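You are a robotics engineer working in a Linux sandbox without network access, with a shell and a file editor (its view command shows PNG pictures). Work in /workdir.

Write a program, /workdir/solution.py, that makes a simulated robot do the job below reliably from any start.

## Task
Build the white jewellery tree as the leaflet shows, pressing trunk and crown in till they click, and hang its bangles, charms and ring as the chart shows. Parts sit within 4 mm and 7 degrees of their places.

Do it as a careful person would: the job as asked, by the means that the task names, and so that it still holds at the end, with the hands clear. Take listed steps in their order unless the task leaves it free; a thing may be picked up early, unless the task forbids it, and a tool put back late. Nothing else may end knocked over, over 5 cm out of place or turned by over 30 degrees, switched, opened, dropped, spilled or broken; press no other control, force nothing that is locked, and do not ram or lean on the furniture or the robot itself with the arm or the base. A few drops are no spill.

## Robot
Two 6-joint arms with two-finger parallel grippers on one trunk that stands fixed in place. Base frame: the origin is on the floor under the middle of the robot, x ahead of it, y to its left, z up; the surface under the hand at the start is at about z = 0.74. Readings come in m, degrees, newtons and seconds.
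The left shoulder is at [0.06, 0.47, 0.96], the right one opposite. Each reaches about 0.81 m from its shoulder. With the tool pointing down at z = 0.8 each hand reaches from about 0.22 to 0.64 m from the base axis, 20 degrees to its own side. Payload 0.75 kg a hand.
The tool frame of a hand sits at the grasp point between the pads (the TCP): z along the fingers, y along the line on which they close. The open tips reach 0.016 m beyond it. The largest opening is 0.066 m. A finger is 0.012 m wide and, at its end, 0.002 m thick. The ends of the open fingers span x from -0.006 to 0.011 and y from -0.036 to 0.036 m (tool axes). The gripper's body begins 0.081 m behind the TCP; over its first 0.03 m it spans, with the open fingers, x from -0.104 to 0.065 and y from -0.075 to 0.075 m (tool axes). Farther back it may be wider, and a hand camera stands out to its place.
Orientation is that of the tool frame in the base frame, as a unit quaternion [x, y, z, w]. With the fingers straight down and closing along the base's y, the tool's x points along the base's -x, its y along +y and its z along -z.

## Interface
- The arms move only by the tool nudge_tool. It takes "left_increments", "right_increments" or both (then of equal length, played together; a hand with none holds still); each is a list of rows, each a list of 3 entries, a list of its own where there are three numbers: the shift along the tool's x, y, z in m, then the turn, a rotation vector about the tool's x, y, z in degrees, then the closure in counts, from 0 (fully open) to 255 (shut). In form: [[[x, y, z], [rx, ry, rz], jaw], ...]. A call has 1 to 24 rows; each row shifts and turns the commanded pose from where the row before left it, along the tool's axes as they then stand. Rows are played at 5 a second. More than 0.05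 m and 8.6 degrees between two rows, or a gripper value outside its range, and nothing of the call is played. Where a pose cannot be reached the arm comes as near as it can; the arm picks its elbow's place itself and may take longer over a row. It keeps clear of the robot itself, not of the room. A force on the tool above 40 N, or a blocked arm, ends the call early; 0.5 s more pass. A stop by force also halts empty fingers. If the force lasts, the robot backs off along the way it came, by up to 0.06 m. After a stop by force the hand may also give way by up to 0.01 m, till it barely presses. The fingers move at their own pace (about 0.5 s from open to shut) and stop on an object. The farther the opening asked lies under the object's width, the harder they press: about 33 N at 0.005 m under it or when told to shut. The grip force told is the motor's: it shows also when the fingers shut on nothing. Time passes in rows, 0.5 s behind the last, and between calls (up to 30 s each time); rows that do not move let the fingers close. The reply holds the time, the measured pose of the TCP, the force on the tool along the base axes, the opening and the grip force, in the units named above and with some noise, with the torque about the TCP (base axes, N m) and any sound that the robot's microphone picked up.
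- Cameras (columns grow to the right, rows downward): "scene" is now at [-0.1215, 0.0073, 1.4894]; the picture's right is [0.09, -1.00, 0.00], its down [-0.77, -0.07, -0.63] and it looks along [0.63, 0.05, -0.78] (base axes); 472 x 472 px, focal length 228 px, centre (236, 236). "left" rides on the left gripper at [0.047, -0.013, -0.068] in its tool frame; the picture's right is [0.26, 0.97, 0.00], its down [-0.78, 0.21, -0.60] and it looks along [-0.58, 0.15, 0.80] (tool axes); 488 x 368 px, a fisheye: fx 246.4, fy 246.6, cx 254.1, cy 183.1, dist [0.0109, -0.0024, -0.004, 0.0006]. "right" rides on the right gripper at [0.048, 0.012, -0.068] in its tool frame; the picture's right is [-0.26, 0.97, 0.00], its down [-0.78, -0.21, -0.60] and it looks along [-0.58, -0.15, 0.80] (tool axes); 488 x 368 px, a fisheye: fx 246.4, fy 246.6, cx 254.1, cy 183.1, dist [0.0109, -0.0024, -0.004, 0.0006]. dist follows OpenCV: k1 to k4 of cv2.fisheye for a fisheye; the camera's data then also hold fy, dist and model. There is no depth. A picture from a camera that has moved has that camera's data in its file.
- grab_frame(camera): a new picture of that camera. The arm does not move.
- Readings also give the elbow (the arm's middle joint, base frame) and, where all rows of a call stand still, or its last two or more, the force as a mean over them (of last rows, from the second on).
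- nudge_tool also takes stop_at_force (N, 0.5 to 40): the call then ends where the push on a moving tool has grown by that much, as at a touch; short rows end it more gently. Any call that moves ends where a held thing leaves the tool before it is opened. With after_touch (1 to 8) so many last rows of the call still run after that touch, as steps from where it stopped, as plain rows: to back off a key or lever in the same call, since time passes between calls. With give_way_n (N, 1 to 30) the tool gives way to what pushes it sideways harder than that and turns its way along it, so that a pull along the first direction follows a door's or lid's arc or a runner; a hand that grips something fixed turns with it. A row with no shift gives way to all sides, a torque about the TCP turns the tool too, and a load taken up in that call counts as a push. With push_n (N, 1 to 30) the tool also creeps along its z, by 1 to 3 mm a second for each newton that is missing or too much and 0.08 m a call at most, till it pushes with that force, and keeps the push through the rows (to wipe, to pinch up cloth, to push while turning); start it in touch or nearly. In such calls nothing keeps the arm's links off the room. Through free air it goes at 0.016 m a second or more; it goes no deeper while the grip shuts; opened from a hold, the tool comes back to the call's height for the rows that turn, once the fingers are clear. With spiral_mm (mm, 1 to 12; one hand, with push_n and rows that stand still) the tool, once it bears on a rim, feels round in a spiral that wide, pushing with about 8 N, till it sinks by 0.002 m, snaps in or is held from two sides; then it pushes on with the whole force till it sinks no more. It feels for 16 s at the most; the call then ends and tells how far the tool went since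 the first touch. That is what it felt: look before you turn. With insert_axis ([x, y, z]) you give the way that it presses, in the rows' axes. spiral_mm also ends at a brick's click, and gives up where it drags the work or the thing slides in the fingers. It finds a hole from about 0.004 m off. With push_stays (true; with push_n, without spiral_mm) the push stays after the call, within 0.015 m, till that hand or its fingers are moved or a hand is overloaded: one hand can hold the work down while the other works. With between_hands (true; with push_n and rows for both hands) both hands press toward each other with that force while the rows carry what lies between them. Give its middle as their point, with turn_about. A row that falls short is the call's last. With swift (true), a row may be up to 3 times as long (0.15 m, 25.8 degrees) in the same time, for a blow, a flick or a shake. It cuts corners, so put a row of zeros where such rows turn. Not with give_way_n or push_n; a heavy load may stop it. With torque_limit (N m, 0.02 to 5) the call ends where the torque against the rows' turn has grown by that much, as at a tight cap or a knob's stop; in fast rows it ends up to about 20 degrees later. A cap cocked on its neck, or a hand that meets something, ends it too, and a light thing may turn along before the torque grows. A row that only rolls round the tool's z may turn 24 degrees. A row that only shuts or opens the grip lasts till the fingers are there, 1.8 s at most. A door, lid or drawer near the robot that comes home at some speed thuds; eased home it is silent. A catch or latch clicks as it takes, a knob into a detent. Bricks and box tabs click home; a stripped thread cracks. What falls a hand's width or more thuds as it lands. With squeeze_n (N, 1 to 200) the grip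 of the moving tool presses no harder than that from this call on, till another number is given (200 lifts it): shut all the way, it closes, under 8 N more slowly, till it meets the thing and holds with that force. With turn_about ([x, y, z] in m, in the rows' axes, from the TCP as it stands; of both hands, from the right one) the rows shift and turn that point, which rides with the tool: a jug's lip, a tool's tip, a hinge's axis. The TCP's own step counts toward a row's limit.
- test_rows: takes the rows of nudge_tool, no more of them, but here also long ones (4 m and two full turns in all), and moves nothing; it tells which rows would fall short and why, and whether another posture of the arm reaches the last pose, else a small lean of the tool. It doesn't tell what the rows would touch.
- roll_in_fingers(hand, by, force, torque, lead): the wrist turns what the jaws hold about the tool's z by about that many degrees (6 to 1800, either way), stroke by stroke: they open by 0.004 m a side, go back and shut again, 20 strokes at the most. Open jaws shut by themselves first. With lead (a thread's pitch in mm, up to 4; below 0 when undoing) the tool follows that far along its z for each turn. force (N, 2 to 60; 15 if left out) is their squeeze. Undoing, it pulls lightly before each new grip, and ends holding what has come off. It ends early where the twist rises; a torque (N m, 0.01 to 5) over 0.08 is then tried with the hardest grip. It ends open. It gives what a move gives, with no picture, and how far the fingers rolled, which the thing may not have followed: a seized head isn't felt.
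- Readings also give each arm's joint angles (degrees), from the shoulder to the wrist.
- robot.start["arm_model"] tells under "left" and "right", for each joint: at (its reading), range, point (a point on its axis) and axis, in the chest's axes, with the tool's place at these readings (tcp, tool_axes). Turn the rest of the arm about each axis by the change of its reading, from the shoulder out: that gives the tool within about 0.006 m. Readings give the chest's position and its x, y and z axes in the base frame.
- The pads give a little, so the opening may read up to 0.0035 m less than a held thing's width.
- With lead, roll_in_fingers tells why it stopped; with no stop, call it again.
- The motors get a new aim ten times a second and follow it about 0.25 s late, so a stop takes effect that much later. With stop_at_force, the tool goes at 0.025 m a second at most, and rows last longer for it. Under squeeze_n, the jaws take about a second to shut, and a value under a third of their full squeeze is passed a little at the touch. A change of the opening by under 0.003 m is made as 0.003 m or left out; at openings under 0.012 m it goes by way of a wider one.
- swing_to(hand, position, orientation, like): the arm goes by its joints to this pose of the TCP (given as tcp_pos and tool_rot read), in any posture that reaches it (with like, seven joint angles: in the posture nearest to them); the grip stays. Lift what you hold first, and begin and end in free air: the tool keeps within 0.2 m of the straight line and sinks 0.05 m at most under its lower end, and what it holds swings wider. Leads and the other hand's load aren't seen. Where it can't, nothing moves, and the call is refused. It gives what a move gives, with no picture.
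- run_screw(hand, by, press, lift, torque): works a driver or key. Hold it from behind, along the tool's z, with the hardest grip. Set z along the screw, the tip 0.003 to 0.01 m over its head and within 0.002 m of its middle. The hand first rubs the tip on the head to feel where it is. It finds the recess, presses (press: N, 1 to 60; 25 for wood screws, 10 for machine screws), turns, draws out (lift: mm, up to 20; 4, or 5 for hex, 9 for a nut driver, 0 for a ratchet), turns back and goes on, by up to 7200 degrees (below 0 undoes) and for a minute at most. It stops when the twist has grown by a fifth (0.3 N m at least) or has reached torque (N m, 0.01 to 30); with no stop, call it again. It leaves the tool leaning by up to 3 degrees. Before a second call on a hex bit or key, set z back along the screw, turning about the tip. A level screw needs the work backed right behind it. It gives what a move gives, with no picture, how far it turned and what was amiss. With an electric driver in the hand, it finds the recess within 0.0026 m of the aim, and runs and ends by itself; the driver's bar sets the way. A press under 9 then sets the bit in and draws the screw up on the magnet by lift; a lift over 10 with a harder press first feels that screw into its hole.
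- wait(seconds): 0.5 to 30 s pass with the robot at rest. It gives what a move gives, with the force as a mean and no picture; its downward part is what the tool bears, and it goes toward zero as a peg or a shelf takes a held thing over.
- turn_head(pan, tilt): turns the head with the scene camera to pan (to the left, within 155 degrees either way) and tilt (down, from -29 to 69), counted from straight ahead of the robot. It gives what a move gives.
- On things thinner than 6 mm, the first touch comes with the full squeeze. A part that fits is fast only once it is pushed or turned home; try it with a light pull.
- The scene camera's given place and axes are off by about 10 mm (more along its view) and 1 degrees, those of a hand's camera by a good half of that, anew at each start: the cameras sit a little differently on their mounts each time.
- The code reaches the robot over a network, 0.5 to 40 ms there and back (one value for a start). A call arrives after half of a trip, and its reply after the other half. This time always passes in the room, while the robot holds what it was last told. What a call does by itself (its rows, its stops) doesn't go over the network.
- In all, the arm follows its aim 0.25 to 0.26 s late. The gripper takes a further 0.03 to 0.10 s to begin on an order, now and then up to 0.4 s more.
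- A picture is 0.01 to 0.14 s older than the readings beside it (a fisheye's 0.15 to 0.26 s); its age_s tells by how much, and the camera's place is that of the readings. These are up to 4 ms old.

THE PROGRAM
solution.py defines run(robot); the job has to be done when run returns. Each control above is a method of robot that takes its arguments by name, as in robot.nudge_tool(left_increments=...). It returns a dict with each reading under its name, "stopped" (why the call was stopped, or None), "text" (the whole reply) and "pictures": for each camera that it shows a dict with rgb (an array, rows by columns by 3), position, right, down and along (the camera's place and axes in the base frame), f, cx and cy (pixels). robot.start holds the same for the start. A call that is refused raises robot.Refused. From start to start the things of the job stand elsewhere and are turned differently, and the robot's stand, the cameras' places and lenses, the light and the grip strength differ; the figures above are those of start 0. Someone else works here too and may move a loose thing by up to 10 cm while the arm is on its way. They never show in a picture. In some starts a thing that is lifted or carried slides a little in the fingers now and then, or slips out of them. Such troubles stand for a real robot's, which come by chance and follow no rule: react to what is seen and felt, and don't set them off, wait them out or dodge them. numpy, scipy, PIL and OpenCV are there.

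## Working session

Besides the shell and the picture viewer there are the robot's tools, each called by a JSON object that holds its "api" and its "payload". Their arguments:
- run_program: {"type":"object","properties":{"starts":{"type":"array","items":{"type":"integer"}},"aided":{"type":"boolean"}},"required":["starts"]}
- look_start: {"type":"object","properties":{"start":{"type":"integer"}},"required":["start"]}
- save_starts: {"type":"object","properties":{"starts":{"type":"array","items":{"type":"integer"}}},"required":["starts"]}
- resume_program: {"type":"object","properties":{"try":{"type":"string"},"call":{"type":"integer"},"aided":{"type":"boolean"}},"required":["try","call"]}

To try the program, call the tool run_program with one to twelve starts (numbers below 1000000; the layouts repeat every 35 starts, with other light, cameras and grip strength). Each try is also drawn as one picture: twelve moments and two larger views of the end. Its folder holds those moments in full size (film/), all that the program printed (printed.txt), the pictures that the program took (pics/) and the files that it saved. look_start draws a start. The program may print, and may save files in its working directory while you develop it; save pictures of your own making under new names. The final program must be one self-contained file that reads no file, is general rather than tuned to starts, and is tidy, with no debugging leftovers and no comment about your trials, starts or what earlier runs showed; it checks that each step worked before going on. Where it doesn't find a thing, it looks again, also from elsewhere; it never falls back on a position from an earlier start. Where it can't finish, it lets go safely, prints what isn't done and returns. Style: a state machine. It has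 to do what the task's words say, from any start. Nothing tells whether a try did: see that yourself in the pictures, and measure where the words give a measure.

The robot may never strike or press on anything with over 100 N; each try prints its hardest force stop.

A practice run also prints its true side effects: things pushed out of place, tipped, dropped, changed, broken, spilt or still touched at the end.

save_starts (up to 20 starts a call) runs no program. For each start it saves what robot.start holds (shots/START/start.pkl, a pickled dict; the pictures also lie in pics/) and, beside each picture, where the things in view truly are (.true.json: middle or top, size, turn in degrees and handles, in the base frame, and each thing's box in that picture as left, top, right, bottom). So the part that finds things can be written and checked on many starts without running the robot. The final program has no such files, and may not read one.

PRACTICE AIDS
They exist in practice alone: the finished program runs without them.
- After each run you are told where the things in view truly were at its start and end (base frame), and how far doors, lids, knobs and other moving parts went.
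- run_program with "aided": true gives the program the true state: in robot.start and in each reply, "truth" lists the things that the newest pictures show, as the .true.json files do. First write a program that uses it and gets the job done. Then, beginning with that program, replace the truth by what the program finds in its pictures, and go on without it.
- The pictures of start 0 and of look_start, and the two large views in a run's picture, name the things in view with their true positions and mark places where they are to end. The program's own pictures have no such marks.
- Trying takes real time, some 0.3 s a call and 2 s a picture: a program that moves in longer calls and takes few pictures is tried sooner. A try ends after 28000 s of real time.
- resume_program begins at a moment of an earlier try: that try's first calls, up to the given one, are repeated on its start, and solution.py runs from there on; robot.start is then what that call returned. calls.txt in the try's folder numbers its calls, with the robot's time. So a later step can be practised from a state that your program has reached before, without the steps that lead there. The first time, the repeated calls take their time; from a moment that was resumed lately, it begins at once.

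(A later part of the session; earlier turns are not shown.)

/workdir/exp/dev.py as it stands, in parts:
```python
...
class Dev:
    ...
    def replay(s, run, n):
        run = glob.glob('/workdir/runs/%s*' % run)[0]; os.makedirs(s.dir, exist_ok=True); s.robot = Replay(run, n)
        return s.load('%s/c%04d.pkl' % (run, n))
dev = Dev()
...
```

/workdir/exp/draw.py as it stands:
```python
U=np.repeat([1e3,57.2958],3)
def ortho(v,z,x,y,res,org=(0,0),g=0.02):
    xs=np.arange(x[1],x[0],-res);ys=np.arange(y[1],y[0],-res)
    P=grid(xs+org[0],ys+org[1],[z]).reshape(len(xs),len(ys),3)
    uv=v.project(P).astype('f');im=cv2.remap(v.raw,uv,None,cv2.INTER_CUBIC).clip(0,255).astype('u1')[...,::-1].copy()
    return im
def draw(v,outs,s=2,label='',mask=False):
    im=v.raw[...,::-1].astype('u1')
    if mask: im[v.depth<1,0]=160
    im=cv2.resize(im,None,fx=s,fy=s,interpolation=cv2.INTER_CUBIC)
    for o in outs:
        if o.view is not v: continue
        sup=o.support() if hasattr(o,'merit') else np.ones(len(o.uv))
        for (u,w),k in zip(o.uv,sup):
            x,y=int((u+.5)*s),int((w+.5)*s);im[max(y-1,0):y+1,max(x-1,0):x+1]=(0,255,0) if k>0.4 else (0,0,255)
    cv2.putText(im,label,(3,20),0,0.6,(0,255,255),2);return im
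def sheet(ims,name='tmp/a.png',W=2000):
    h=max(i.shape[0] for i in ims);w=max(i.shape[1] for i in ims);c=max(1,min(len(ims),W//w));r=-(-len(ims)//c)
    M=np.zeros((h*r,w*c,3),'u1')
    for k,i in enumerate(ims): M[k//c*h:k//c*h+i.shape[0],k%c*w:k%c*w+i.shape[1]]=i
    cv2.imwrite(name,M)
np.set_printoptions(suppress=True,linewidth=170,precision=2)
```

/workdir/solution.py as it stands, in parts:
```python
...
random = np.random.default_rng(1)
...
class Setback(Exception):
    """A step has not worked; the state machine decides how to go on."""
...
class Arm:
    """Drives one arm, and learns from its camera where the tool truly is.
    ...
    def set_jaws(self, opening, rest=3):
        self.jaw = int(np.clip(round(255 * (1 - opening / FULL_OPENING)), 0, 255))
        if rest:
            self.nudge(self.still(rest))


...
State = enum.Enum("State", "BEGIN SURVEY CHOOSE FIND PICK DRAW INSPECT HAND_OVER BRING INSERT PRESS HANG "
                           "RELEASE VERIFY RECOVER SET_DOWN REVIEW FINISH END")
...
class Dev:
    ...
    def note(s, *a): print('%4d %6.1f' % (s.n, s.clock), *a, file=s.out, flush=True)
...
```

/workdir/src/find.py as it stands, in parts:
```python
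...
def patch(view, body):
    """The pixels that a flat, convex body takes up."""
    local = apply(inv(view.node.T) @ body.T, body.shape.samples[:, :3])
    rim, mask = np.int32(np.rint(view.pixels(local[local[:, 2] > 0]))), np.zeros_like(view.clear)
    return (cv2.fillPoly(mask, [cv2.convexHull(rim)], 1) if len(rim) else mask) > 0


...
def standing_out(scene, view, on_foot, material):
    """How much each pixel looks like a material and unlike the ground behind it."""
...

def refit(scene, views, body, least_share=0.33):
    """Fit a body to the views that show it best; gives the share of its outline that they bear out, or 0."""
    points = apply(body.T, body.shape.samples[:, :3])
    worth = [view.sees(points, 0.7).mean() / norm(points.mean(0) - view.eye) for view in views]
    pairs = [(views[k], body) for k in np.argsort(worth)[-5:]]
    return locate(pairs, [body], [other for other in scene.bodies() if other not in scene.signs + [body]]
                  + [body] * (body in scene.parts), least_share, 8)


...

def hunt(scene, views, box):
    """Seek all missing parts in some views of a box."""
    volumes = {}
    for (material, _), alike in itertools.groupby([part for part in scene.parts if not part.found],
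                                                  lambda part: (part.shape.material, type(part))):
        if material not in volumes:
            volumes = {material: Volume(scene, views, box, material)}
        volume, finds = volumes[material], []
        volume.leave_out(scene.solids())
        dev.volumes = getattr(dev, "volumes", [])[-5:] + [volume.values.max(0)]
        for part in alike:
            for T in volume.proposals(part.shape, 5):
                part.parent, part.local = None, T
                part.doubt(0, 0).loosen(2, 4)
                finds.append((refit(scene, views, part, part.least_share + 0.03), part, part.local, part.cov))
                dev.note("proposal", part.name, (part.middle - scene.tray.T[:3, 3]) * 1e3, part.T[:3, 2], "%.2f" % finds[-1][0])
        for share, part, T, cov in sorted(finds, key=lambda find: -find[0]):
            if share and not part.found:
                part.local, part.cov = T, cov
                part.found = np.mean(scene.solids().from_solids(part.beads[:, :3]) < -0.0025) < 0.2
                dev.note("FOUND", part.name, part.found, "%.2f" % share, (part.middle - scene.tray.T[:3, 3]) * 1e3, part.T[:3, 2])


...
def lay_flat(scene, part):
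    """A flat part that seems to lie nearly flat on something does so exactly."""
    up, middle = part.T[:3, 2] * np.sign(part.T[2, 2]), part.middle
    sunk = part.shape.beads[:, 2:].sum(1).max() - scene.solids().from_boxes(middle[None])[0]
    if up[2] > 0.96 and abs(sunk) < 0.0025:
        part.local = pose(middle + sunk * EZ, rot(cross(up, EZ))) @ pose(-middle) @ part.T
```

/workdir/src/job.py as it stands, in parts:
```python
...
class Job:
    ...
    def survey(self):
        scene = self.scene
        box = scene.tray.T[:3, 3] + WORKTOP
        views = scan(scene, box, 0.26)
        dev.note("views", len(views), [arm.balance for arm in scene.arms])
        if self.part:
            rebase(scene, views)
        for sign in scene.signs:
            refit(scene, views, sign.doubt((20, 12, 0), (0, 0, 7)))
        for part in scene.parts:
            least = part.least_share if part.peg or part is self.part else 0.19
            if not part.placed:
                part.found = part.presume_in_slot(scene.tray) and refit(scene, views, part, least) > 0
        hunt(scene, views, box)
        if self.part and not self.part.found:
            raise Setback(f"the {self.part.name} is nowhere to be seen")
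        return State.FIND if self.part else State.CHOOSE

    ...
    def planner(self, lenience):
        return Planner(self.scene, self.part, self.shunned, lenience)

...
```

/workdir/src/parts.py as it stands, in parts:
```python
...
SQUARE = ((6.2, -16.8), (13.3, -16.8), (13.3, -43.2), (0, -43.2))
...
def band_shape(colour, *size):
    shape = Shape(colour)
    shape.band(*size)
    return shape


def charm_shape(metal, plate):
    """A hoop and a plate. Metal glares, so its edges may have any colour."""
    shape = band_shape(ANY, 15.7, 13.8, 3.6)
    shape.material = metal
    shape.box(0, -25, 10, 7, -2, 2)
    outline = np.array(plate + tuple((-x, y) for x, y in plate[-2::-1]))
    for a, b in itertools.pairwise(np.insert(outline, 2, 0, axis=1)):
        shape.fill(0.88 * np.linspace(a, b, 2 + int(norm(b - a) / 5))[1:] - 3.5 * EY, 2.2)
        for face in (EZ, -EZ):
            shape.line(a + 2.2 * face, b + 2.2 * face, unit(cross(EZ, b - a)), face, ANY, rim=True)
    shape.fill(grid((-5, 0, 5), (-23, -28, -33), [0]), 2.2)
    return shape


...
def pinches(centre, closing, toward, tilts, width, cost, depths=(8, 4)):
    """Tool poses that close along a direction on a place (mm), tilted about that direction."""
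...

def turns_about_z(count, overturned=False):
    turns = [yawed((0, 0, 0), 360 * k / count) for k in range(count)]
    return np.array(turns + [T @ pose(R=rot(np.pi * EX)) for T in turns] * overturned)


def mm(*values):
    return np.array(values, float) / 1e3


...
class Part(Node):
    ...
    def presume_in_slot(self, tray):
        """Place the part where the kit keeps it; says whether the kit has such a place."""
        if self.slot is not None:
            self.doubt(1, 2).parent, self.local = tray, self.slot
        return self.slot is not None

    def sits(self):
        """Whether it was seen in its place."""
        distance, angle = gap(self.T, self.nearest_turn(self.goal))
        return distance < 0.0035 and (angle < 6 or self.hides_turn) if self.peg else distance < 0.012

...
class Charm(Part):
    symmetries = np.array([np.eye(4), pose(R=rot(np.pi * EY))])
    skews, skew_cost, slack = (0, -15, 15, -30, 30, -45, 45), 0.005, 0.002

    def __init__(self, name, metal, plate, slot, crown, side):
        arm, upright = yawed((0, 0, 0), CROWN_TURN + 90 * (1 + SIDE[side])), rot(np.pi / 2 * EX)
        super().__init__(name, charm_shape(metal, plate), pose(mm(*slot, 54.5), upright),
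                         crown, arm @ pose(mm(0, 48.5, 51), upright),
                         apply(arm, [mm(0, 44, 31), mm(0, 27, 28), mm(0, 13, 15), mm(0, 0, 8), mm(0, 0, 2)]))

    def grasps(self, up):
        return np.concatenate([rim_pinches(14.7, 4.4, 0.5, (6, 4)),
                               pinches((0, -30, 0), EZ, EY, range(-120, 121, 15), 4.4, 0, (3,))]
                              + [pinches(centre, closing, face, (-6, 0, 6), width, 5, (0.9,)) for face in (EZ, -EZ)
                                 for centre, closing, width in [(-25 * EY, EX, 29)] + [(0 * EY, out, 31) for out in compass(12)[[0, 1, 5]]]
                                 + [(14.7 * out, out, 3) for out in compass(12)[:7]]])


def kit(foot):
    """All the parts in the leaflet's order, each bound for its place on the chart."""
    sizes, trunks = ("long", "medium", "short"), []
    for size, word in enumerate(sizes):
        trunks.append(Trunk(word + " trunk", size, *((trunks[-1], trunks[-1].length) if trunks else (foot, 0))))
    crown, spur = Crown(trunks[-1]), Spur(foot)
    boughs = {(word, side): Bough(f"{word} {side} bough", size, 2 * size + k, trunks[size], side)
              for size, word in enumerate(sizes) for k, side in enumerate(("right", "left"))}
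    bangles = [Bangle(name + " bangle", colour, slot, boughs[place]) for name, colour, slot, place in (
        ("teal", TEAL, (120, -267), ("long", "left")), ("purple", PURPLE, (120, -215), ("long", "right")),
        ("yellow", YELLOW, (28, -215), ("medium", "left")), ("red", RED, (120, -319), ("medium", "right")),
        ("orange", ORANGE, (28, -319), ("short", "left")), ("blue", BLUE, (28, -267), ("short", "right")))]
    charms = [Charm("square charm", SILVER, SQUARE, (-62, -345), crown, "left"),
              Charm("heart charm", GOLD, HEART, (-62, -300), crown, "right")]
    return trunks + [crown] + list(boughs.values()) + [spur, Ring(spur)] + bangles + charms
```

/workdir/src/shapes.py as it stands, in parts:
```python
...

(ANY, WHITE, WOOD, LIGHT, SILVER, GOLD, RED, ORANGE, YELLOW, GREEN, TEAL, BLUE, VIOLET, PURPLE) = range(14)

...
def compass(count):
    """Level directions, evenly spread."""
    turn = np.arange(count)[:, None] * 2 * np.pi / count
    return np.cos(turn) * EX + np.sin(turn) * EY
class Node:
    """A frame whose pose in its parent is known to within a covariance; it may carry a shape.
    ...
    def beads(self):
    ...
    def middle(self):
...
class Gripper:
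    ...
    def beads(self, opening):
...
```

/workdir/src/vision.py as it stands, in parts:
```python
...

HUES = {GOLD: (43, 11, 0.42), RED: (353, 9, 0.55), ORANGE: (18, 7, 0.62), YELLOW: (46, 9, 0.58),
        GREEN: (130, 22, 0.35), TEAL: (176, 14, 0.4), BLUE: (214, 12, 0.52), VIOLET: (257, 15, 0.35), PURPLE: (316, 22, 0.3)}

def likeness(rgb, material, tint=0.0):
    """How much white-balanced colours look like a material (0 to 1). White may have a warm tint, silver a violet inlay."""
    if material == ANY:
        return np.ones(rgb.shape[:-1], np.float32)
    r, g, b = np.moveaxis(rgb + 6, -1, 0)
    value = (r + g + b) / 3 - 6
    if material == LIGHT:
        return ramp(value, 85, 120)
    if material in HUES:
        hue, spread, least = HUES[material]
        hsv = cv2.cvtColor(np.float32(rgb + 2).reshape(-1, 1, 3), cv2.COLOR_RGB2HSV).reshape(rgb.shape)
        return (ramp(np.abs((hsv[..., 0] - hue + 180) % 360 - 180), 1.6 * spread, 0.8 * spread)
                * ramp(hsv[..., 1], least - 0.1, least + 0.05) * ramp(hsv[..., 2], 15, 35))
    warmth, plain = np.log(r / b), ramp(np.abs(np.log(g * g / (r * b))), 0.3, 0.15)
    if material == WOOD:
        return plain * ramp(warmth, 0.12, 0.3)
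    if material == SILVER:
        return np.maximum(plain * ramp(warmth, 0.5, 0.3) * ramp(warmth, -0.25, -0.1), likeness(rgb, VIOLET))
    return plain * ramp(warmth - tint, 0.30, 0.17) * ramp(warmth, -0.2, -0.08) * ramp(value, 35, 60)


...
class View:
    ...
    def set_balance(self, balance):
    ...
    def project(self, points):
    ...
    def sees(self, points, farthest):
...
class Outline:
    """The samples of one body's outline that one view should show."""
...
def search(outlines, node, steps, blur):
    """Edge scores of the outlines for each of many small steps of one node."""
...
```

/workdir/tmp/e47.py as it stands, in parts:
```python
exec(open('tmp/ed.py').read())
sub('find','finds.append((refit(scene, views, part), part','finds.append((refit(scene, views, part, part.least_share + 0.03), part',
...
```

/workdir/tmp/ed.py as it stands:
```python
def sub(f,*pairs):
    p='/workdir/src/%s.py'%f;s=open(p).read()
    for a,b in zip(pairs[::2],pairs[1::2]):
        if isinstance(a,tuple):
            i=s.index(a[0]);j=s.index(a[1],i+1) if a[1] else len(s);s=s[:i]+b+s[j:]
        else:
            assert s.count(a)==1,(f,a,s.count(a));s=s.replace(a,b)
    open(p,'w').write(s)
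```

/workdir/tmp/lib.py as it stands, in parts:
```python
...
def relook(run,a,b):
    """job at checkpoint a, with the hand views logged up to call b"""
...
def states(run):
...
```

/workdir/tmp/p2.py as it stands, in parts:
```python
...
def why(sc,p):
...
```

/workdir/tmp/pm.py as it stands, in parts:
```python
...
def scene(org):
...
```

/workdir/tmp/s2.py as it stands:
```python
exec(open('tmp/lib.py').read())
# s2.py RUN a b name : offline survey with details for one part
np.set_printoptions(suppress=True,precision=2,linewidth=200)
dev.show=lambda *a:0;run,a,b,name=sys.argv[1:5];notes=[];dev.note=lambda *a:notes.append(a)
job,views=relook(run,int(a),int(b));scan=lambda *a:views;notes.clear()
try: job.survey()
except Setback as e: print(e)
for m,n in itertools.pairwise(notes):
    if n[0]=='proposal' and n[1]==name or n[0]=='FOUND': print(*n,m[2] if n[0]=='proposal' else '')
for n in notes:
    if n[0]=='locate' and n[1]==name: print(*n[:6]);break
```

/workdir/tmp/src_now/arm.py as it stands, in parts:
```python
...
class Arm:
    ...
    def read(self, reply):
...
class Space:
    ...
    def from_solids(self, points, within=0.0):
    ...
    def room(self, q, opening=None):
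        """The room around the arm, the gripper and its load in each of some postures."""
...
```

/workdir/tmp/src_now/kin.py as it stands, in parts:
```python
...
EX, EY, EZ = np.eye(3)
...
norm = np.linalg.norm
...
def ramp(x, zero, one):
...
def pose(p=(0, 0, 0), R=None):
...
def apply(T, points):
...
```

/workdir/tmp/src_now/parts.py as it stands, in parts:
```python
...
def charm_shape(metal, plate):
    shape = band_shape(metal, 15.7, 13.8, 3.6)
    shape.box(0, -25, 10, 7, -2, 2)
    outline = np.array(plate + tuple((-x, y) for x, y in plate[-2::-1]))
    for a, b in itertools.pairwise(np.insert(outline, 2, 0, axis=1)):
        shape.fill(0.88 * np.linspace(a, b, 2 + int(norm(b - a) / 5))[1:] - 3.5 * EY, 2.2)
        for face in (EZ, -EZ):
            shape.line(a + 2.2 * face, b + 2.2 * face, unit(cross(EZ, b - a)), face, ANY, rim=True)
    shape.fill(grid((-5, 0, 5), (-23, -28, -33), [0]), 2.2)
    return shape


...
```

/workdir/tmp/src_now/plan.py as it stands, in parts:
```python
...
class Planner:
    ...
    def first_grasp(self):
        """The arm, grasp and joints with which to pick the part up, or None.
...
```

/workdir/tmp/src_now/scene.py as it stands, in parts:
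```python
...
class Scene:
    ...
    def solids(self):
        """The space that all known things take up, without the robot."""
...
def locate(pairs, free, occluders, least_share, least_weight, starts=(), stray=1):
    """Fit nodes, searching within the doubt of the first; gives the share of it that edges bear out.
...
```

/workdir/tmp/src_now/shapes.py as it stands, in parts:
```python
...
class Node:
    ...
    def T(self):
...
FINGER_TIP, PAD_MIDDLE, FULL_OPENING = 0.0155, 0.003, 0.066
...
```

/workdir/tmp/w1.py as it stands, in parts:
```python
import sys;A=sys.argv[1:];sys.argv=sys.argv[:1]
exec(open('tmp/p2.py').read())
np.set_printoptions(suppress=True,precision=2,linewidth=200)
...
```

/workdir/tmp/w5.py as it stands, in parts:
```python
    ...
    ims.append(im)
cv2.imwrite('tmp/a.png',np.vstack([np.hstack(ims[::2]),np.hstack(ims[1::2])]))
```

```bash
cd /workdir && export OMP_NUM_THREADS=1 OPENBLAS_NUM_THREADS=1 && cat > tmp/s3.py <<'E'
exec(open('tmp/lib.py').read())
np.set_printoptions(suppress=True,precision=2,linewidth=200)
dev.show=lambda *a:0;dev.note=lambda *a:0
def variants(job,views,tag):
    sc=job.scene;out=[]
    for v in views: v.set_balance(v.arm.balance)
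    for p in sc.parts[-2:]:
        n=len(band_shape(ANY,15.7,13.8,3.6).samples);r=[]
        for hoop,plate in ((ANY,ANY),(p.shape.material,ANY),(p.shape.material,)*2):
            p.shape.samples[:n,14]=hoop;p.shape.samples[n:,14]=plate
            p.presume_in_slot(sc.tray);r.append(refit(sc,views,p,0.0))
        out.append(np.array(r))
    print(tag,*out,flush=True)
for run,a,b in (('023_start57',1504,1551),('023_start57',1562,1607),('023_start49',1640,1693),('023_start49',1502,1550)):
    variants(*relook(run,a,b),'absent')
for run in sorted(glob.glob('runs/024*')):
    run=run[5:];S=states(run);k=[i for i,s in enumerate(S) if s[1]=='SURVEY'][0]
    variants(*relook(run,S[k][0],S[k+1][0]),run)
E
python3 tmp/s3.py
```

```text
absent [0.39 0.3  0.27] [0.46 0.17 0.13]
absent [0.32 0.2  0.16] [0.29 0.14 0.14]
absent [0.4  0.22 0.21] [0.38 0.18 0.18]
absent [0.32 0.21 0.19] [0.65 0.38 0.37]
024_start36 [0.69 0.48 0.46] [0.79 0.58 0.56]
024_start39 [0.68 0.55 0.54] [0.75 0.47 0.46]
024_start42 [0.7  0.56 0.53] [0.72 0.51 0.5 ]
024_start43 [0.64 0.61 0.6 ] [0.66 0.48 0.47]
024_start48 [0.66 0.49 0.47] [0.74 0.48 0.47]
024_start52 [0.73 0.53 0.52] [0.77 0.65 0.64]
024_start53 [0.71 0.6  0.6 ] [0.73 0.52 0.52]
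024_start55 [0.67 0.59 0.57] [0.73 0.56 0.56]
024_start56 [0.73 0.7  0.7 ] [0.75 0.59 0.58]
024_start59 [0.63 0.56 0.56] [0.64 0.55 0.55]
```

```bash
cd /workdir && export OMP_NUM_THREADS=1 OPENBLAS_NUM_THREADS=1 && python3 - <<'E'
exec(open('tmp/ed.py').read())
sub('parts','''    """A hoop and a plate. Metal glares, so its edges may have any colour."""
    shape = band_shape(ANY, 15.7, 13.8, 3.6)
    shape.material = metal
''','''    shape = band_shape(metal, 15.7, 13.8, 3.6)
''')
E
python3 tmp/s2.py 023_start57 1504 1551 "heart charm" 2>&1 | tail | cut -c1-150;python3 tmp/s2.py 023_start49 1640 1693 "heart charm" 2>&1 | tail | cut -c1-150
cat > tmp/w7.py <<'E'
import sys
exec(open('tmp/p2.py').read())
np.set_printoptions(suppress=True,precision=2,linewidth=200)
for n in (1614,1622,1658):
    job=dev.replay('023_start57',n);p=job.part
    print((p.middle-job.scene.tray.T[:3,3])*1e3,p.T[:3,2]);lay_flat(job.scene,p)
    print((p.middle-job.scene.tray.T[:3,3])*1e3,p.T[:3,2],why(job.scene,p))
    for l in (0,0.0015):
        c=job.planner(l).first_grasp();print(l,c and (c[0].hand,c[1]['width'],c[1]['centre'],dev.cost))
E
python3 tmp/w7.py
```

```text
proposal heart charm [ 125.28 -183.68   13.07] [ 0.1  -0.01  0.99] 0.34 blur 1.6 share 0.34 w 120
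proposal heart charm [ 92.04 218.49  28.91] [0.01 0.17 0.99] 0.00 blur 1.9 share 0.23 w 148
proposal heart charm [-47.55 209.88  29.18] [-0.02 -0.05  1.  ] 0.00 blur 1.7 share 0.26 w 117
proposal heart charm [  99.51 -194.11   26.02] [-0.49 -0.26 -0.83] 0.00 blur 1.8 share 0.23 w 130
proposal heart charm [ 92.46 211.14  28.57] [ 0.   -0.13  0.99] 0.00 blur 1.9 share 0.18 w 142
FOUND heart charm True 0.34 [ 125.28 -183.68   13.07] [ 0.1  -0.01  0.99] 
locate heart charm blur 1.0 share 0.17 w 113 False  [ 0.38 -1.27 -0.66 -2.1   1.13 -0.11]
proposal heart charm [  79.97 -154.64   14.61] [-0.07  0.01 -1.  ] 0.00 blur 1.6 share 0.28 w 155
proposal heart charm [-227.67  329.89   79.12] [ 0.98 -0.    0.18] 0.33 blur 1.4 share 0.33 w 62
proposal heart charm [  85.14 -148.39   14.41] [-0.06  0.01 -1.  ] 0.00 blur 1.6 share 0.24 w 143
proposal heart charm [-225.06  345.88   67.19] [ 0.99 -0.04  0.12] 0.00 blur 1.5 share 0.33 w 61
proposal heart charm [  28.44 -119.14   52.59] [ 0.46 -0.4   0.8 ] 0.00 blur 1.5 share 0.15 w 108
FOUND heart charm True 0.33 [-227.67  329.89   79.12] [ 0.98 -0.    0.18] 
locate heart charm blur 0.9 share 0.18 w 102 False  [ 0.52 -5.02 -0.39 -2.13 -0.46 -0.  ]
[ 104.88 -163.84   11.68] [-0.06  0.07  1.  ]
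[ 104.88 -163.84   13.2 ] [-0.  0.  1.]  r n658 reach 62 bent 62 free 0 (best -64.8) pick 0 inf
0 None
0.0015 NoneTraceback (most recent call last):
  File "/workdir/tmp/w7.py", line 6, in <module>
    print((p.middle-job.scene.tray.T[:3,3])*1e3,p.T[:3,2]);lay_flat(job.scene,p)
           ^^^^^^^^
AttributeError: 'NoneType' object has no attribute 'middle'
```

```bash
cd /workdir && sed -n '/^FINGER\|^PAD\|^def finger_shape/,$p' src/shapes.py | head -90; grep -n "PAD_MIDDLE\|FINGER_TIP" src/shapes.py src/kin.py | head -5
```

```text
FINGER = prism([(-2.6, 15.5, 0, 2), (8.8, 15.5, 0, 2), (-21.5, -38, 5.4, 26), (19.5, -38, 5.4, 26)])
KNUCKLE = prism([(x, z, 5.4, 27) for x, z in
                 ((-22, -38), (18, -38), (24, -41.5), (27.5, -48), (27.5, -56), (22, -82), (-28, -82), (-28, -52))])
RAIL = prism([(x, z, -y, y) for x in (-28, 20) for z, y in ((-81, 75), (-103, 75), (-128, 52))])
HOUSING = prism([(x, z, -40, 40) for x in (-32, 28) for z in (-100, -165)])
BRACKET = prism([(x, z, -23, 23) for x, z in ((-30, -112), (-101, -93), (-112, -117), (-73, -137), (-30, -137))])
LENS_BOX = prism([(x, z, 2, 27) for x, z in ((24, -100), (66, -90), (66, -74), (52, -62), (40, -66))])
MOUNT = {"left": pose([0.0474, -0.0126, -0.0673], rot(rad([-31.156, -23.98, 72.45]))),
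         "right": pose([0.0474, 0.0125, -0.0677], rot(rad([-25.70, -33.38, 100.82])))}
FINGER_TIP, PAD_MIDDLE, FULL_OPENING = 0.0155, 0.003, 0.066
PINCH = np.array([PAD_MIDDLE, 0, 0.01])


def finger_shape(side):
    """The outline of the light background around a finger, as its hand's camera sees it."""
    shape, flip = Shape(LIGHT, 2), np.array([1, side, 1])
    shape.line(flip * (6.9, -0.1, 15), flip * (-1.4, -0.1, 15), -EZ, -side * EY)
    shape.line(flip * (-1.4, -0.1, 15), flip * (-25.6, 6.7, -51), unit(flip * (1, 1, 0)))
    back = flip * np.array([(8.5, 1.9, 15), (11.7, 8.8, -1), (14.6, 15.7, -16), (17.1, 21.6, -29)])
    knuckle = [flip * (15.3 + 11.8 * np.sin(a), 26.5, -50.5 + 11.8 * np.cos(a)) for a in rad(np.arange(30, 110, 15))]
    for points, out in ((back, -unit(flip)), (knuckle, -side * EY)):
        for a, b in itertools.pairwise(points):
            shape.line(a, b, out)
    return shape


def skin(corners, spacing):
    """Points spread over the hull of some corners."""
    weights = np.array([(a, b, 24 - a - b) for a in range(25) for b in range(25 - a)]) / 24
    points = np.vstack([weights @ corners[face] for face in ConvexHull(corners).simplices])
    kept, distance = list(corners), cKDTree(corners).query(points)[0]
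    while distance.max() > spacing:
        kept.append(points[distance.argmax()])
        distance = np.minimum(distance, norm(points - kept[-1], axis=1))
    return np.array(kept)


class Gripper:
    """The gripper's bulk in the tool frame: convex pieces, and points on them."""

    def __init__(self, hand):
        flip = np.array([1, -1, 1])
        pieces = [(FINGER, 1, 0), (FINGER * flip, -1, 0), (KNUCKLE, 1, 1), (KNUCKLE * flip, -1, 1),
                  (RAIL, 0, 3), (HOUSING, 0, 4), (BRACKET, 0, 4), (LENS_BOX * [1, SIDE[hand], 1], 0, 3)]
        self.corners = [(corners, slide) for corners, slide, _ in pieces]
        planes, points = [], []
        for corners, slide, margin in pieces:
            faces = np.unique(ConvexHull(corners).equations.round(6), axis=0)
            planes.append(np.c_[faces[:, :3], faces[:, 3] - margin / 1e3, -faces[:, 1] * slide / 2])
            spread = skin(corners, 0.007 if margin == 0 else 0.014)
            points.append(np.c_[spread, np.tile([margin / 1e3, slide / 2], (len(spread), 1))])
        self.starts = np.cumsum([0] + [len(p) for p in planes[:-1]])
        self.planes, self.points = np.vstack(planes).astype(np.float32), np.vstack(points)

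    def beads(self, opening):
        return self.points[:, :4] + np.outer(self.points[:, 4] * opening, [0, 1, 0, 0])

    def pieces(self, opening):
        return [corners + EY * slide * opening / 2 for corners, slide in self.corners]

    def distance(self, points, opening):
        """A lower bound on the distance of points in the tool frame from the gripper."""
        terms = np.empty((5, len(points)), np.float32)
        terms[:3], terms[3], terms[4] = points.T, 1, opening
        return np.min([(planes @ terms).max(0) for planes in np.split(self.planes, self.starts[1:])], 0)
src/shapes.py:222:FINGER_TIP, PAD_MIDDLE, FULL_OPENING = 0.0155, 0.003, 0.066
src/shapes.py:223:PINCH = np.array([PAD_MIDDLE, 0, 0.01])
```

```bash
cd /workdir && export OMP_NUM_THREADS=1 OPENBLAS_NUM_THREADS=1 && python3 - <<'E'
exec(open('tmp/ed.py').read())
sub('parts',('''[pinches(centre, closing, face, (-6, 0, 6)''','\n\n\ndef kit'),
'''[tip_pinches(-25 * EY, EX, 29, 5)] + [tip_pinches(0, out, 31, 6) for out in compass(12)[[0, 1, 5]]]
                              + [tip_pinches(14.7 * out, out, 3, 5) for out in compass(12)[:7]])''',
'''def turns_about_z''','''def tip_pinches(centre, closing, width, cost):
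    """Grasps on the edges of a thin part that lies on either face: the fingertips' lowest corners reach just past its middle."""
    grasps = np.concatenate([pinches(centre + face, closing, face, (-55, -40, -20, 0, 20, 40, 55), width, cost, (0,))
                             for face in (EZ, -EZ)])
    T = grasps["T"]
    T[:, :3, 3] -= TIP_HALF_WIDTH * np.sign((T[:, 2, :1] * T[:, 2, 2:3]).round(3)) * T[:, :3, 0]
    grasps["cost"] += 3 * np.abs(T[:, 2, 0])
    return grasps


def turns_about_z''')
sub('shapes','FINGER_TIP, PAD_MIDDLE, FULL_OPENING = 0.0155, 0.003, 0.066','FINGER_TIP, TIP_HALF_WIDTH, PAD_MIDDLE, FULL_OPENING = 0.0155, 0.0057, 0.003, 0.066')
sub('find','''                part.found = np.mean(scene.solids().from_solids(part.beads[:, :3]) < -0.0025) < 0.2
''','''                room = scene.solids().from_solids(part.beads[:, :3])
                part.found = np.mean(room < -0.0025) < 0.2 and (room.min() < 0.02 or any(arm.held for arm in scene.arms))
''')
E
sed -i 's/for n in (1614,1622,1658)/for n in (1614,)/' tmp/w7.py; python3 tmp/w7.py
cat > tmp/w8.py <<'E'
exec(open('tmp/lib.py').read())
dev.show=lambda *a:0;dev.note=lambda *a:0;rows=[]
for run,a,b,at in (('023_start57',1504,1551,(105,-164,13)),('023_start49',1640,1693,(80,-154,13))):
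    job,views=relook(run,a,b);sc=job.scene;P=apply(sc.tray.T,mm(*at));r1=[];r2=[]
    for v in views: v.set_balance(v.arm.balance)
    vs=sorted([v for v in views if v.sees(P,.7)],key=lambda v:norm(v.eye-P))[:6]
    for v in vs:
        c=v.project(P);r1.append(cv2.resize(cv2.getRectSubPix(v.raw[...,::-1].copy(),(100,100),tuple(c)),None,fx=2,fy=2,interpolation=cv2.INTER_CUBIC))
        o=standing_out(sc,v,patch(v,sc.foot),GOLD);r2.append(cv2.resize(np.uint8(255*cv2.getRectSubPix(o,(100,100),tuple(c))),None,fx=2,fy=2)[...,None].repeat(3,2))
    rows+=[np.hstack(r1),np.hstack(r2)]
cv2.imwrite('tmp/a.png',np.vstack(rows))
E
python3 tmp/w8.py
```

```text
[ 104.88 -163.84   11.68] [-0.06  0.07  1.  ]
[ 104.88 -163.84   13.2 ] [-0.  0.  1.]  r n722 reach 72 bent 72 free 15 (best 1.3) pick 13 3.3
0 ('right', np.float64(0.003), array([-0.01,  0.01, -0.  ]), (22.4, 1))
0.0015 ('right', np.float64(0.003), array([-0.01,  0.01, -0.  ]), (21.0, 1))
```

View /workdir/tmp/a.png

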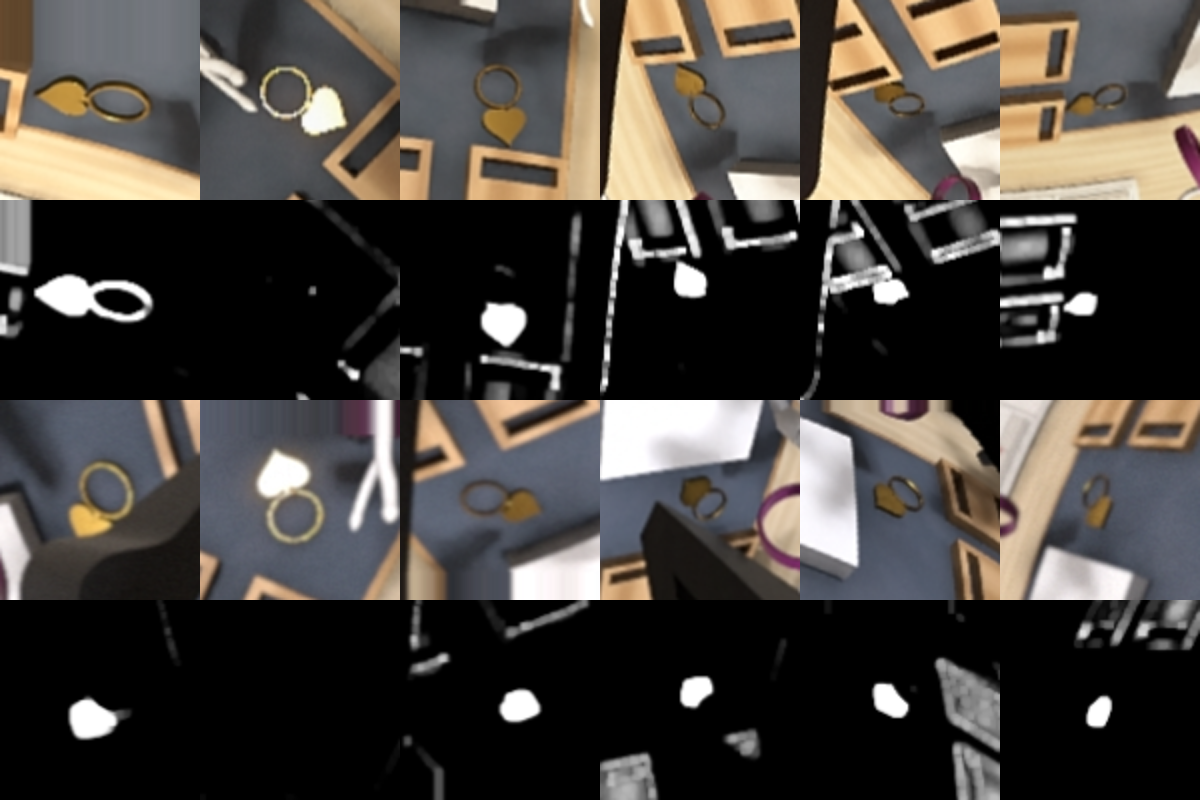

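```bash
cd /workdir && export OMP_NUM_THREADS=1 OPENBLAS_NUM_THREADS=1 && python3 - <<'E'
exec(open('tmp/ed.py').read())
sub('shapes','SILVER, GOLD, RED, ORANGE, YELLOW, GREEN, TEAL, BLUE, VIOLET, PURPLE) = range(14)','INLAID, GOLD, RED, ORANGE, YELLOW, GREEN, TEAL, BLUE, PURPLE) = range(13)')
sub('vision','GOLD: (43, 11, 0.42)','GOLD: (42, 10, 0.48)',' VIOLET: (257, 15, 0.35),',' INLAID: (257, 15, 0.35),',
 ('    if material == SILVER:','    return plain * ramp(warmth - tint'),'',
 '''White may have a warm tint, silver a violet inlay."""''','''White may have a warm tint; metal may mirror anything."""''',
 ('        return (ramp(np.abs((hsv','    warmth, plain'),'''        return np.maximum(ramp(np.abs((hsv[..., 0] - hue + 180) % 360 - 180), 1.6 * spread, 0.8 * spread)
                          * ramp(hsv[..., 1], least - 0.1, least + 0.05) * ramp(hsv[..., 2], 15, 35),
                          0.55 * (material in (GOLD, INLAID)))
''')
sub('parts','SILVER, SQUARE','INLAID, SQUARE','''    skews, skew_cost, slack = (0, -15, 15, -30, 30, -45, 45), 0.005, 0.002
''','''    skews, skew_cost = (0, -15, 15, -30, 30, -45, 45), 0.005
    slack, least_share = 0.002, 0.33
''')
sub('job','least = part.least_share if part.peg or part is self.part else 0.19','least = part.least_share + (0 if part.peg else 0.06 if part is self.part else -0.1 * (part.least_share > 0.3))')
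sub('job','least = part.least_share + (0 if part.peg else 0.06 if part is self.part else -0.1 * (part.least_share > 0.3))','least = part.least_share + 0.06 if part is self.part else part.least_share if part.peg else 0.19')
E
sed -i 's/for hoop,plate in .*/for hoop,plate in ((p.shape.material,ANY),):/' tmp/s3.py
(python3 tmp/s3.py > tmp/o1.txt &) ; python3 tmp/s2.py 023_start57 1504 1551 "heart charm" 2>&1 | tail | cut -c1-150;python3 tmp/s2.py 023_start49 1640 1693 "heart charm" 2>&1 | tail | cut -c1-150; sleep 20; cat tmp/o1.txt
```

```text
the heart charm is nowhere to be seen
proposal heart charm [ 101.37 -193.55   21.72] [-0.25 -0.24 -0.94] 0.00 blur 1.7 share 0.35 w 146
proposal heart charm [-93.86 199.06  28.64] [-0.    1.   -0.01] 0.00 blur 1.9 share 0.33 w 119
proposal heart charm [ -66.94 -299.98   32.87] [ 0.19 -0.71 -0.67] 0.00 blur 1.9 share 0.33 w 108
proposal heart charm [-34.47 205.17  29.85] [-0.01  0.77 -0.64] 0.00 blur 1.8 share 0.23 w 139
proposal heart charm [  21.46 -215.8    32.08] [-0.08 -0.48 -0.87] 0.00 blur 1.8 share 0.29 w 142
locate heart charm blur 1.0 share 0.32 w 121 False  [ 0.9  -1.15 -0.67 -2.35  2.22 -0.13]
proposal heart charm [  77.51 -155.27   16.83] [0.07 0.01 1.  ] 0.46 blur 1.6 share 0.46 w 154
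proposal heart charm [  76.67 -129.06   15.71] [-0.13  0.04 -0.99] 0.00 blur 1.6 share 0.29 w 136
proposal heart charm [ 14.99 -94.15  76.32] [ 0.21 -0.53  0.82] 0.00 blur 1.6 share 0.24 w 84
proposal heart charm [  64.58 -127.65   16.19] [0.13 0.06 0.99] 0.00 blur 1.4 share 0.34 w 97
proposal heart charm [ 95.01 229.45  26.52] [ 0.01 -0.98 -0.18] 0.00 blur 2.1 share 0.23 w 73
FOUND heart charm True 0.46 [  77.51 -155.27   16.83] [0.07 0.01 1.  ] 
locate heart charm blur 0.9 share 0.24 w 102 False  [ 1.02 -5.23 -0.33 -1.63 -0.53 -0.08]
absent [0.25] [0.32]
absent [0.2] [0.21]
absent [0.24] [0.24]
absent [0.2] [0.49]
024_start36 [0.44] [0.61]
024_start39 [0.44] [0.58]
024_start42 [0.46] [0.58]
024_start43 [0.41] [0.54]
024_start48 [0.43] [0.55]
024_start52 [0.47] [0.67]
024_start53 [0.46] [0.59]
024_start55 [0.43] [0.61]
024_start56 [0.47] [0.62]
024_start59 [0.4] [0.56]
```

```bash
cd /workdir && export OMP_NUM_THREADS=1 OPENBLAS_NUM_THREADS=1 && python3 - <<'E'
exec(open('tmp/ed.py').read())
sub('shapes','INLAID, GOLD, RED, ORANGE, YELLOW, GREEN, TEAL, BLUE, PURPLE) = range(13)','SILVER, GOLD, RED, ORANGE, YELLOW, GREEN, TEAL, BLUE, VIOLET, PURPLE) = range(14)')
sub('vision','GOLD: (42, 10, 0.48)','GOLD: (43, 11, 0.45)',' INLAID: (257, 15, 0.35),',' VIOLET: (257, 15, 0.35),',
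 '    return plain * ramp(warmth - tint','''    if material == SILVER:
        return np.maximum(plain * ramp(warmth, 0.5, 0.3) * ramp(warmth, -0.25, -0.1), likeness(rgb, VIOLET))
    return plain * ramp(warmth - tint''',
 '''White may have a warm tint; metal may mirror anything."""''','''White may have a warm tint, silver a violet inlay."""''',
 ('        return np.maximum(ramp(np.abs((hsv','    warmth, plain'),'''        return (ramp(np.abs((hsv[..., 0] - hue + 180) % 360 - 180), 1.6 * spread, 0.8 * spread)
                * ramp(hsv[..., 1], least - 0.1, least + 0.05) * ramp(hsv[..., 2], 15, 35))
''')
sub('parts','INLAID, SQUARE','SILVER, SQUARE','''    skews, skew_cost = (0, -15, 15, -30, 30, -45, 45), 0.005
    slack, least_share = 0.002, 0.33
''','''    skews, skew_cost = (0, -15, 15, -30, 30, -45, 45), 0.005
    slack, least_share = 0.002, 0.27
''','''    def sits(self):''','''    def look_alikes(self, T):
        """The poses that its colour alone does not tell from a pose."""
        return [T]

    def sits(self):''',
'''

def kit(foot):''','''
    def look_alikes(self, T):
        plate = mm(0, -28, 0)
        return [base @ turn @ pose(-plate) for base in (T @ pose(plate), pose(apply(T, plate))) for turn in turns_about_z(36)]


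def kit(foot):''')
sub('find','''                part.parent, part.local = None, T
''','''                part.parent = None
                part.local = max(part.look_alikes(T), key=functools.partial(edginess, views, part.shape))
''','''def hunt(''','''def edginess(views, shape, T):
    """How much of the outline of a shape in a pose lies near edges."""
    body = Node(T, shape)
    return search([Outline(view, body, []) for view in best_views(views, body)], body, np.zeros((1, 6)), 2)[0]


def hunt(''',('def refit(','    return locate(pairs'),'''def best_views(views, body):
    points = apply(body.T, body.shape.samples[:, :3])
    return sorted(views, key=lambda view: view.sees(points, 0.7).mean() / norm(points.mean(0) - view.eye))[-5:]


def refit(scene, views, body, least_share=0.33):
    """Fit a body to the views that show it best; gives the share of its outline that they bear out, or 0."""
    pairs = [(view, body) for view in best_views(views, body)]
''')
sub('find','''    return search([Outline(view, body, []) for view in best_views(views, body)], body, np.zeros((1, 6)), 2)[0]''',
'''    outlines = [Outline(view, body, []) for view in best_views(views, body)]
    return search(outlines, body, np.zeros((1, 6)), 2)[0] / (10 + sum(o.weight.sum() for o in outlines))''')
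E
(python3 tmp/s2.py 023_start49 1640 1693 "heart charm" > tmp/o1.txt 2>&1 &) ; time python3 tmp/s2.py 023_start57 1504 1551 "heart charm" 2>&1 | tail | cut -c1-150; sleep 5; cat tmp/o1.txt | cut -c1-150
```

```text
proposal heart charm [ 104.6  -164.03   12.47] [0.   0.03 1.  ] 0.48 blur 1.7 share 0.48 w 144
proposal heart charm [ 104.46 -164.04   12.79] [-0.    0.01  1.  ] 0.44 blur 1.7 share 0.44 w 162
proposal heart charm [ 92.92 216.15  29.03] [0. 0. 1.] 0.00 blur 1.9 share 0.24 w 111
proposal heart charm [ 104.58 -164.14   12.76] [-0.    0.02  1.  ] 0.47 blur 1.7 share 0.47 w 149
proposal heart charm [ 92.   214.54  29.84] [0. 0. 1.] 0.00 blur 1.9 share 0.19 w 128
FOUND heart charm True 0.48 [ 104.6  -164.03   12.47] [0.   0.03 1.  ] 
locate heart charm blur 1.0 share 0.17 w 112 False  [ 0.31 -1.27 -0.68 -2.15  1.08 -0.1 ]
the heart charm is nowhere to be seen
proposal heart charm [  80.96 -154.49   15.04] [0. 0. 1.] 0.00 blur 1.6 share 0.27 w 155
proposal heart charm [-227.77  331.54   80.61] [-0.98  0.01 -0.18] 0.32 blur 1.5 share 0.32 w 62
proposal heart charm [  83.66 -158.63   14.91] [0. 0. 1.] 0.00 blur 1.6 share 0.23 w 155
proposal heart charm [  56.53 -137.37   41.37] [0. 0. 1.] 0.00 blur 1.6 share 0.16 w 145
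proposal heart charm [-225.87  344.33   70.25] [ 0.98 -0.01  0.18] 0.35 blur 1.6 share 0.35 w 55
FOUND heart charm False 0.35 [-225.87  344.33   70.25] [ 0.98 -0.01  0.18] 
FOUND heart charm False 0.32 [-227.77  331.54   80.61] [-0.98  0.01 -0.18] 
locate heart charm blur 0.9 share 0.17 w 104 False  [ 0.48 -4.71 -0.39 -1.85 -0.23 -0.03]
real	0m8.528s
user	0m7.753s
sys	0m0.491s
```

```bash
cd /workdir && export OMP_NUM_THREADS=1 OPENBLAS_NUM_THREADS=1 && sed -i 's/slack, least_share = 0.002, 0.27/slack, least_share = 0.002, 0.25/' src/parts.py && cat > exp/drop.py <<'E'

# development only: let some carried parts fall, to practise the recovery
def experiment(job):
    rng = np.random.default_rng(); names = [p.name for p in job.scene.parts]
    doomed = {names[rng.integers(a, b)] for a, b in DROPS}; dev.note('DOOMED', doomed)
    travel = Arm.travel
    def faulty(arm, path, pace=0.035, stay=False):
        if arm.held and arm.held.name in doomed and stay and (job.state is State.BRING or rng.uniform() < 0.4):
            doomed.discard(arm.held.name); stops = [arm.q] + list(path); k = rng.integers(len(path))
            travel(arm, stops[1:k + 1] + [stops[k] + rng.uniform(0.1, 0.9) * (stops[k + 1] - stops[k])], pace, stay)
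            dev.note('SETBACK DROP', arm.held.name, (arm.held.middle - job.scene.tray.T[:3, 3]) * 1e3)
            for opening in (arm.opening + 0.014, 0):
                try: arm.set_jaws(opening, rest=5)
                except Setback: pass
            raise Setback('the held thing left the tool')
        return travel(arm, path, pace, stay)
    Arm.travel = faulty
    job.run()
DROPS = ((0, 10), (4, 12), (10, 20), (17, 20))
E
python3 tmp/smoke.py 024_start43 2>&1 | cut -c1-260; ./mk.py final; cp solution.py tmp/final_ctx11.py; ./mk.py "stop=sum(p.times_given_up for p in job.scene.parts)>3 or dev.clock>3600" exp=drop; rm -rf runs/022_* runs/020_* runs/021_*; du -sh runs
```

```text
BEGIN 0 State.SURVEY 2.8 | 
SURVEY 19 diverged at 21: grab_frame for swing_to 0.1 | 
FIND 62 State.PICK 0.6 | FIND 274 State.PICK 0.6 | FIND 1073 State.PICK 0.9 | 
PICK 70 State.DRAW 2.7 | PICK 880 State.DRAW 5.9 | PICK 1384 diverged at 1387: grab_frame for swing_t 1.9 | 
DRAW 76 State.INSPECT 0.0 | DRAW 820 State.INSPECT 0.1 | DRAW 1394 State.INSPECT 0.1 | 
INSPECT 78 diverged at 82: grab_frame for swing_to 0.4 | INSPECT 830 diverged at 839: grab_frame for swing_to 0.7 | INSPECT 1422 diverged at 1428: grab_frame for swing_t 0.7 | 
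HAND_OVER 83 diverged at 88: grab_frame for swing_to 0.3 | HAND_OVER 745 diverged at 751: grab_frame for swing_to 0.5 | HAND_OVER 1402 diverged at 1408: grab_frame for swing_t 0.8 | 
BRING 108 State.INSERT 0.2 | BRING 840 diverged at 847: grab_frame for swing_to 1.3 | BRING 1429 diverged at 1433: grab_frame for swing_t 0.9 | 
INSERT 115 State.PRESS 0.7 | INSERT 539 diverged at 543: grab_frame for nudge_to 0.2 | INSERT 903 State.RELEASE 1.6 | 
PRESS 136 State.RELEASE 0.0 | PRESS 263 State.RELEASE 0.0 | PRESS 341 State.RELEASE 0.0 | 
RELEASE 139 State.VERIFY 0.2 | RELEASE 873 State.VERIFY 0.2 | RELEASE 1450 State.VERIFY 0.2 | 
VERIFY 144 State.CHOOSE 0.4 | VERIFY 878 State.CHOOSE 0.6 | VERIFY 1455 State.CHOOSE 0.4 | 
HANG 971 State.RELEASE 1.2 | HANG 1205 State.RELEASE 1.1 | HANG 1432 diverged at 1435: nudge_tool for grab_fr 0.3 | 
RECOVER 1071 State.FIND 0.1 | 
REVIEW 1457 State.CHOOSE 3.3 | 
FINISH 1473 State.END 0.2 | 
2737 lines
2934 lines
18G	runs
```

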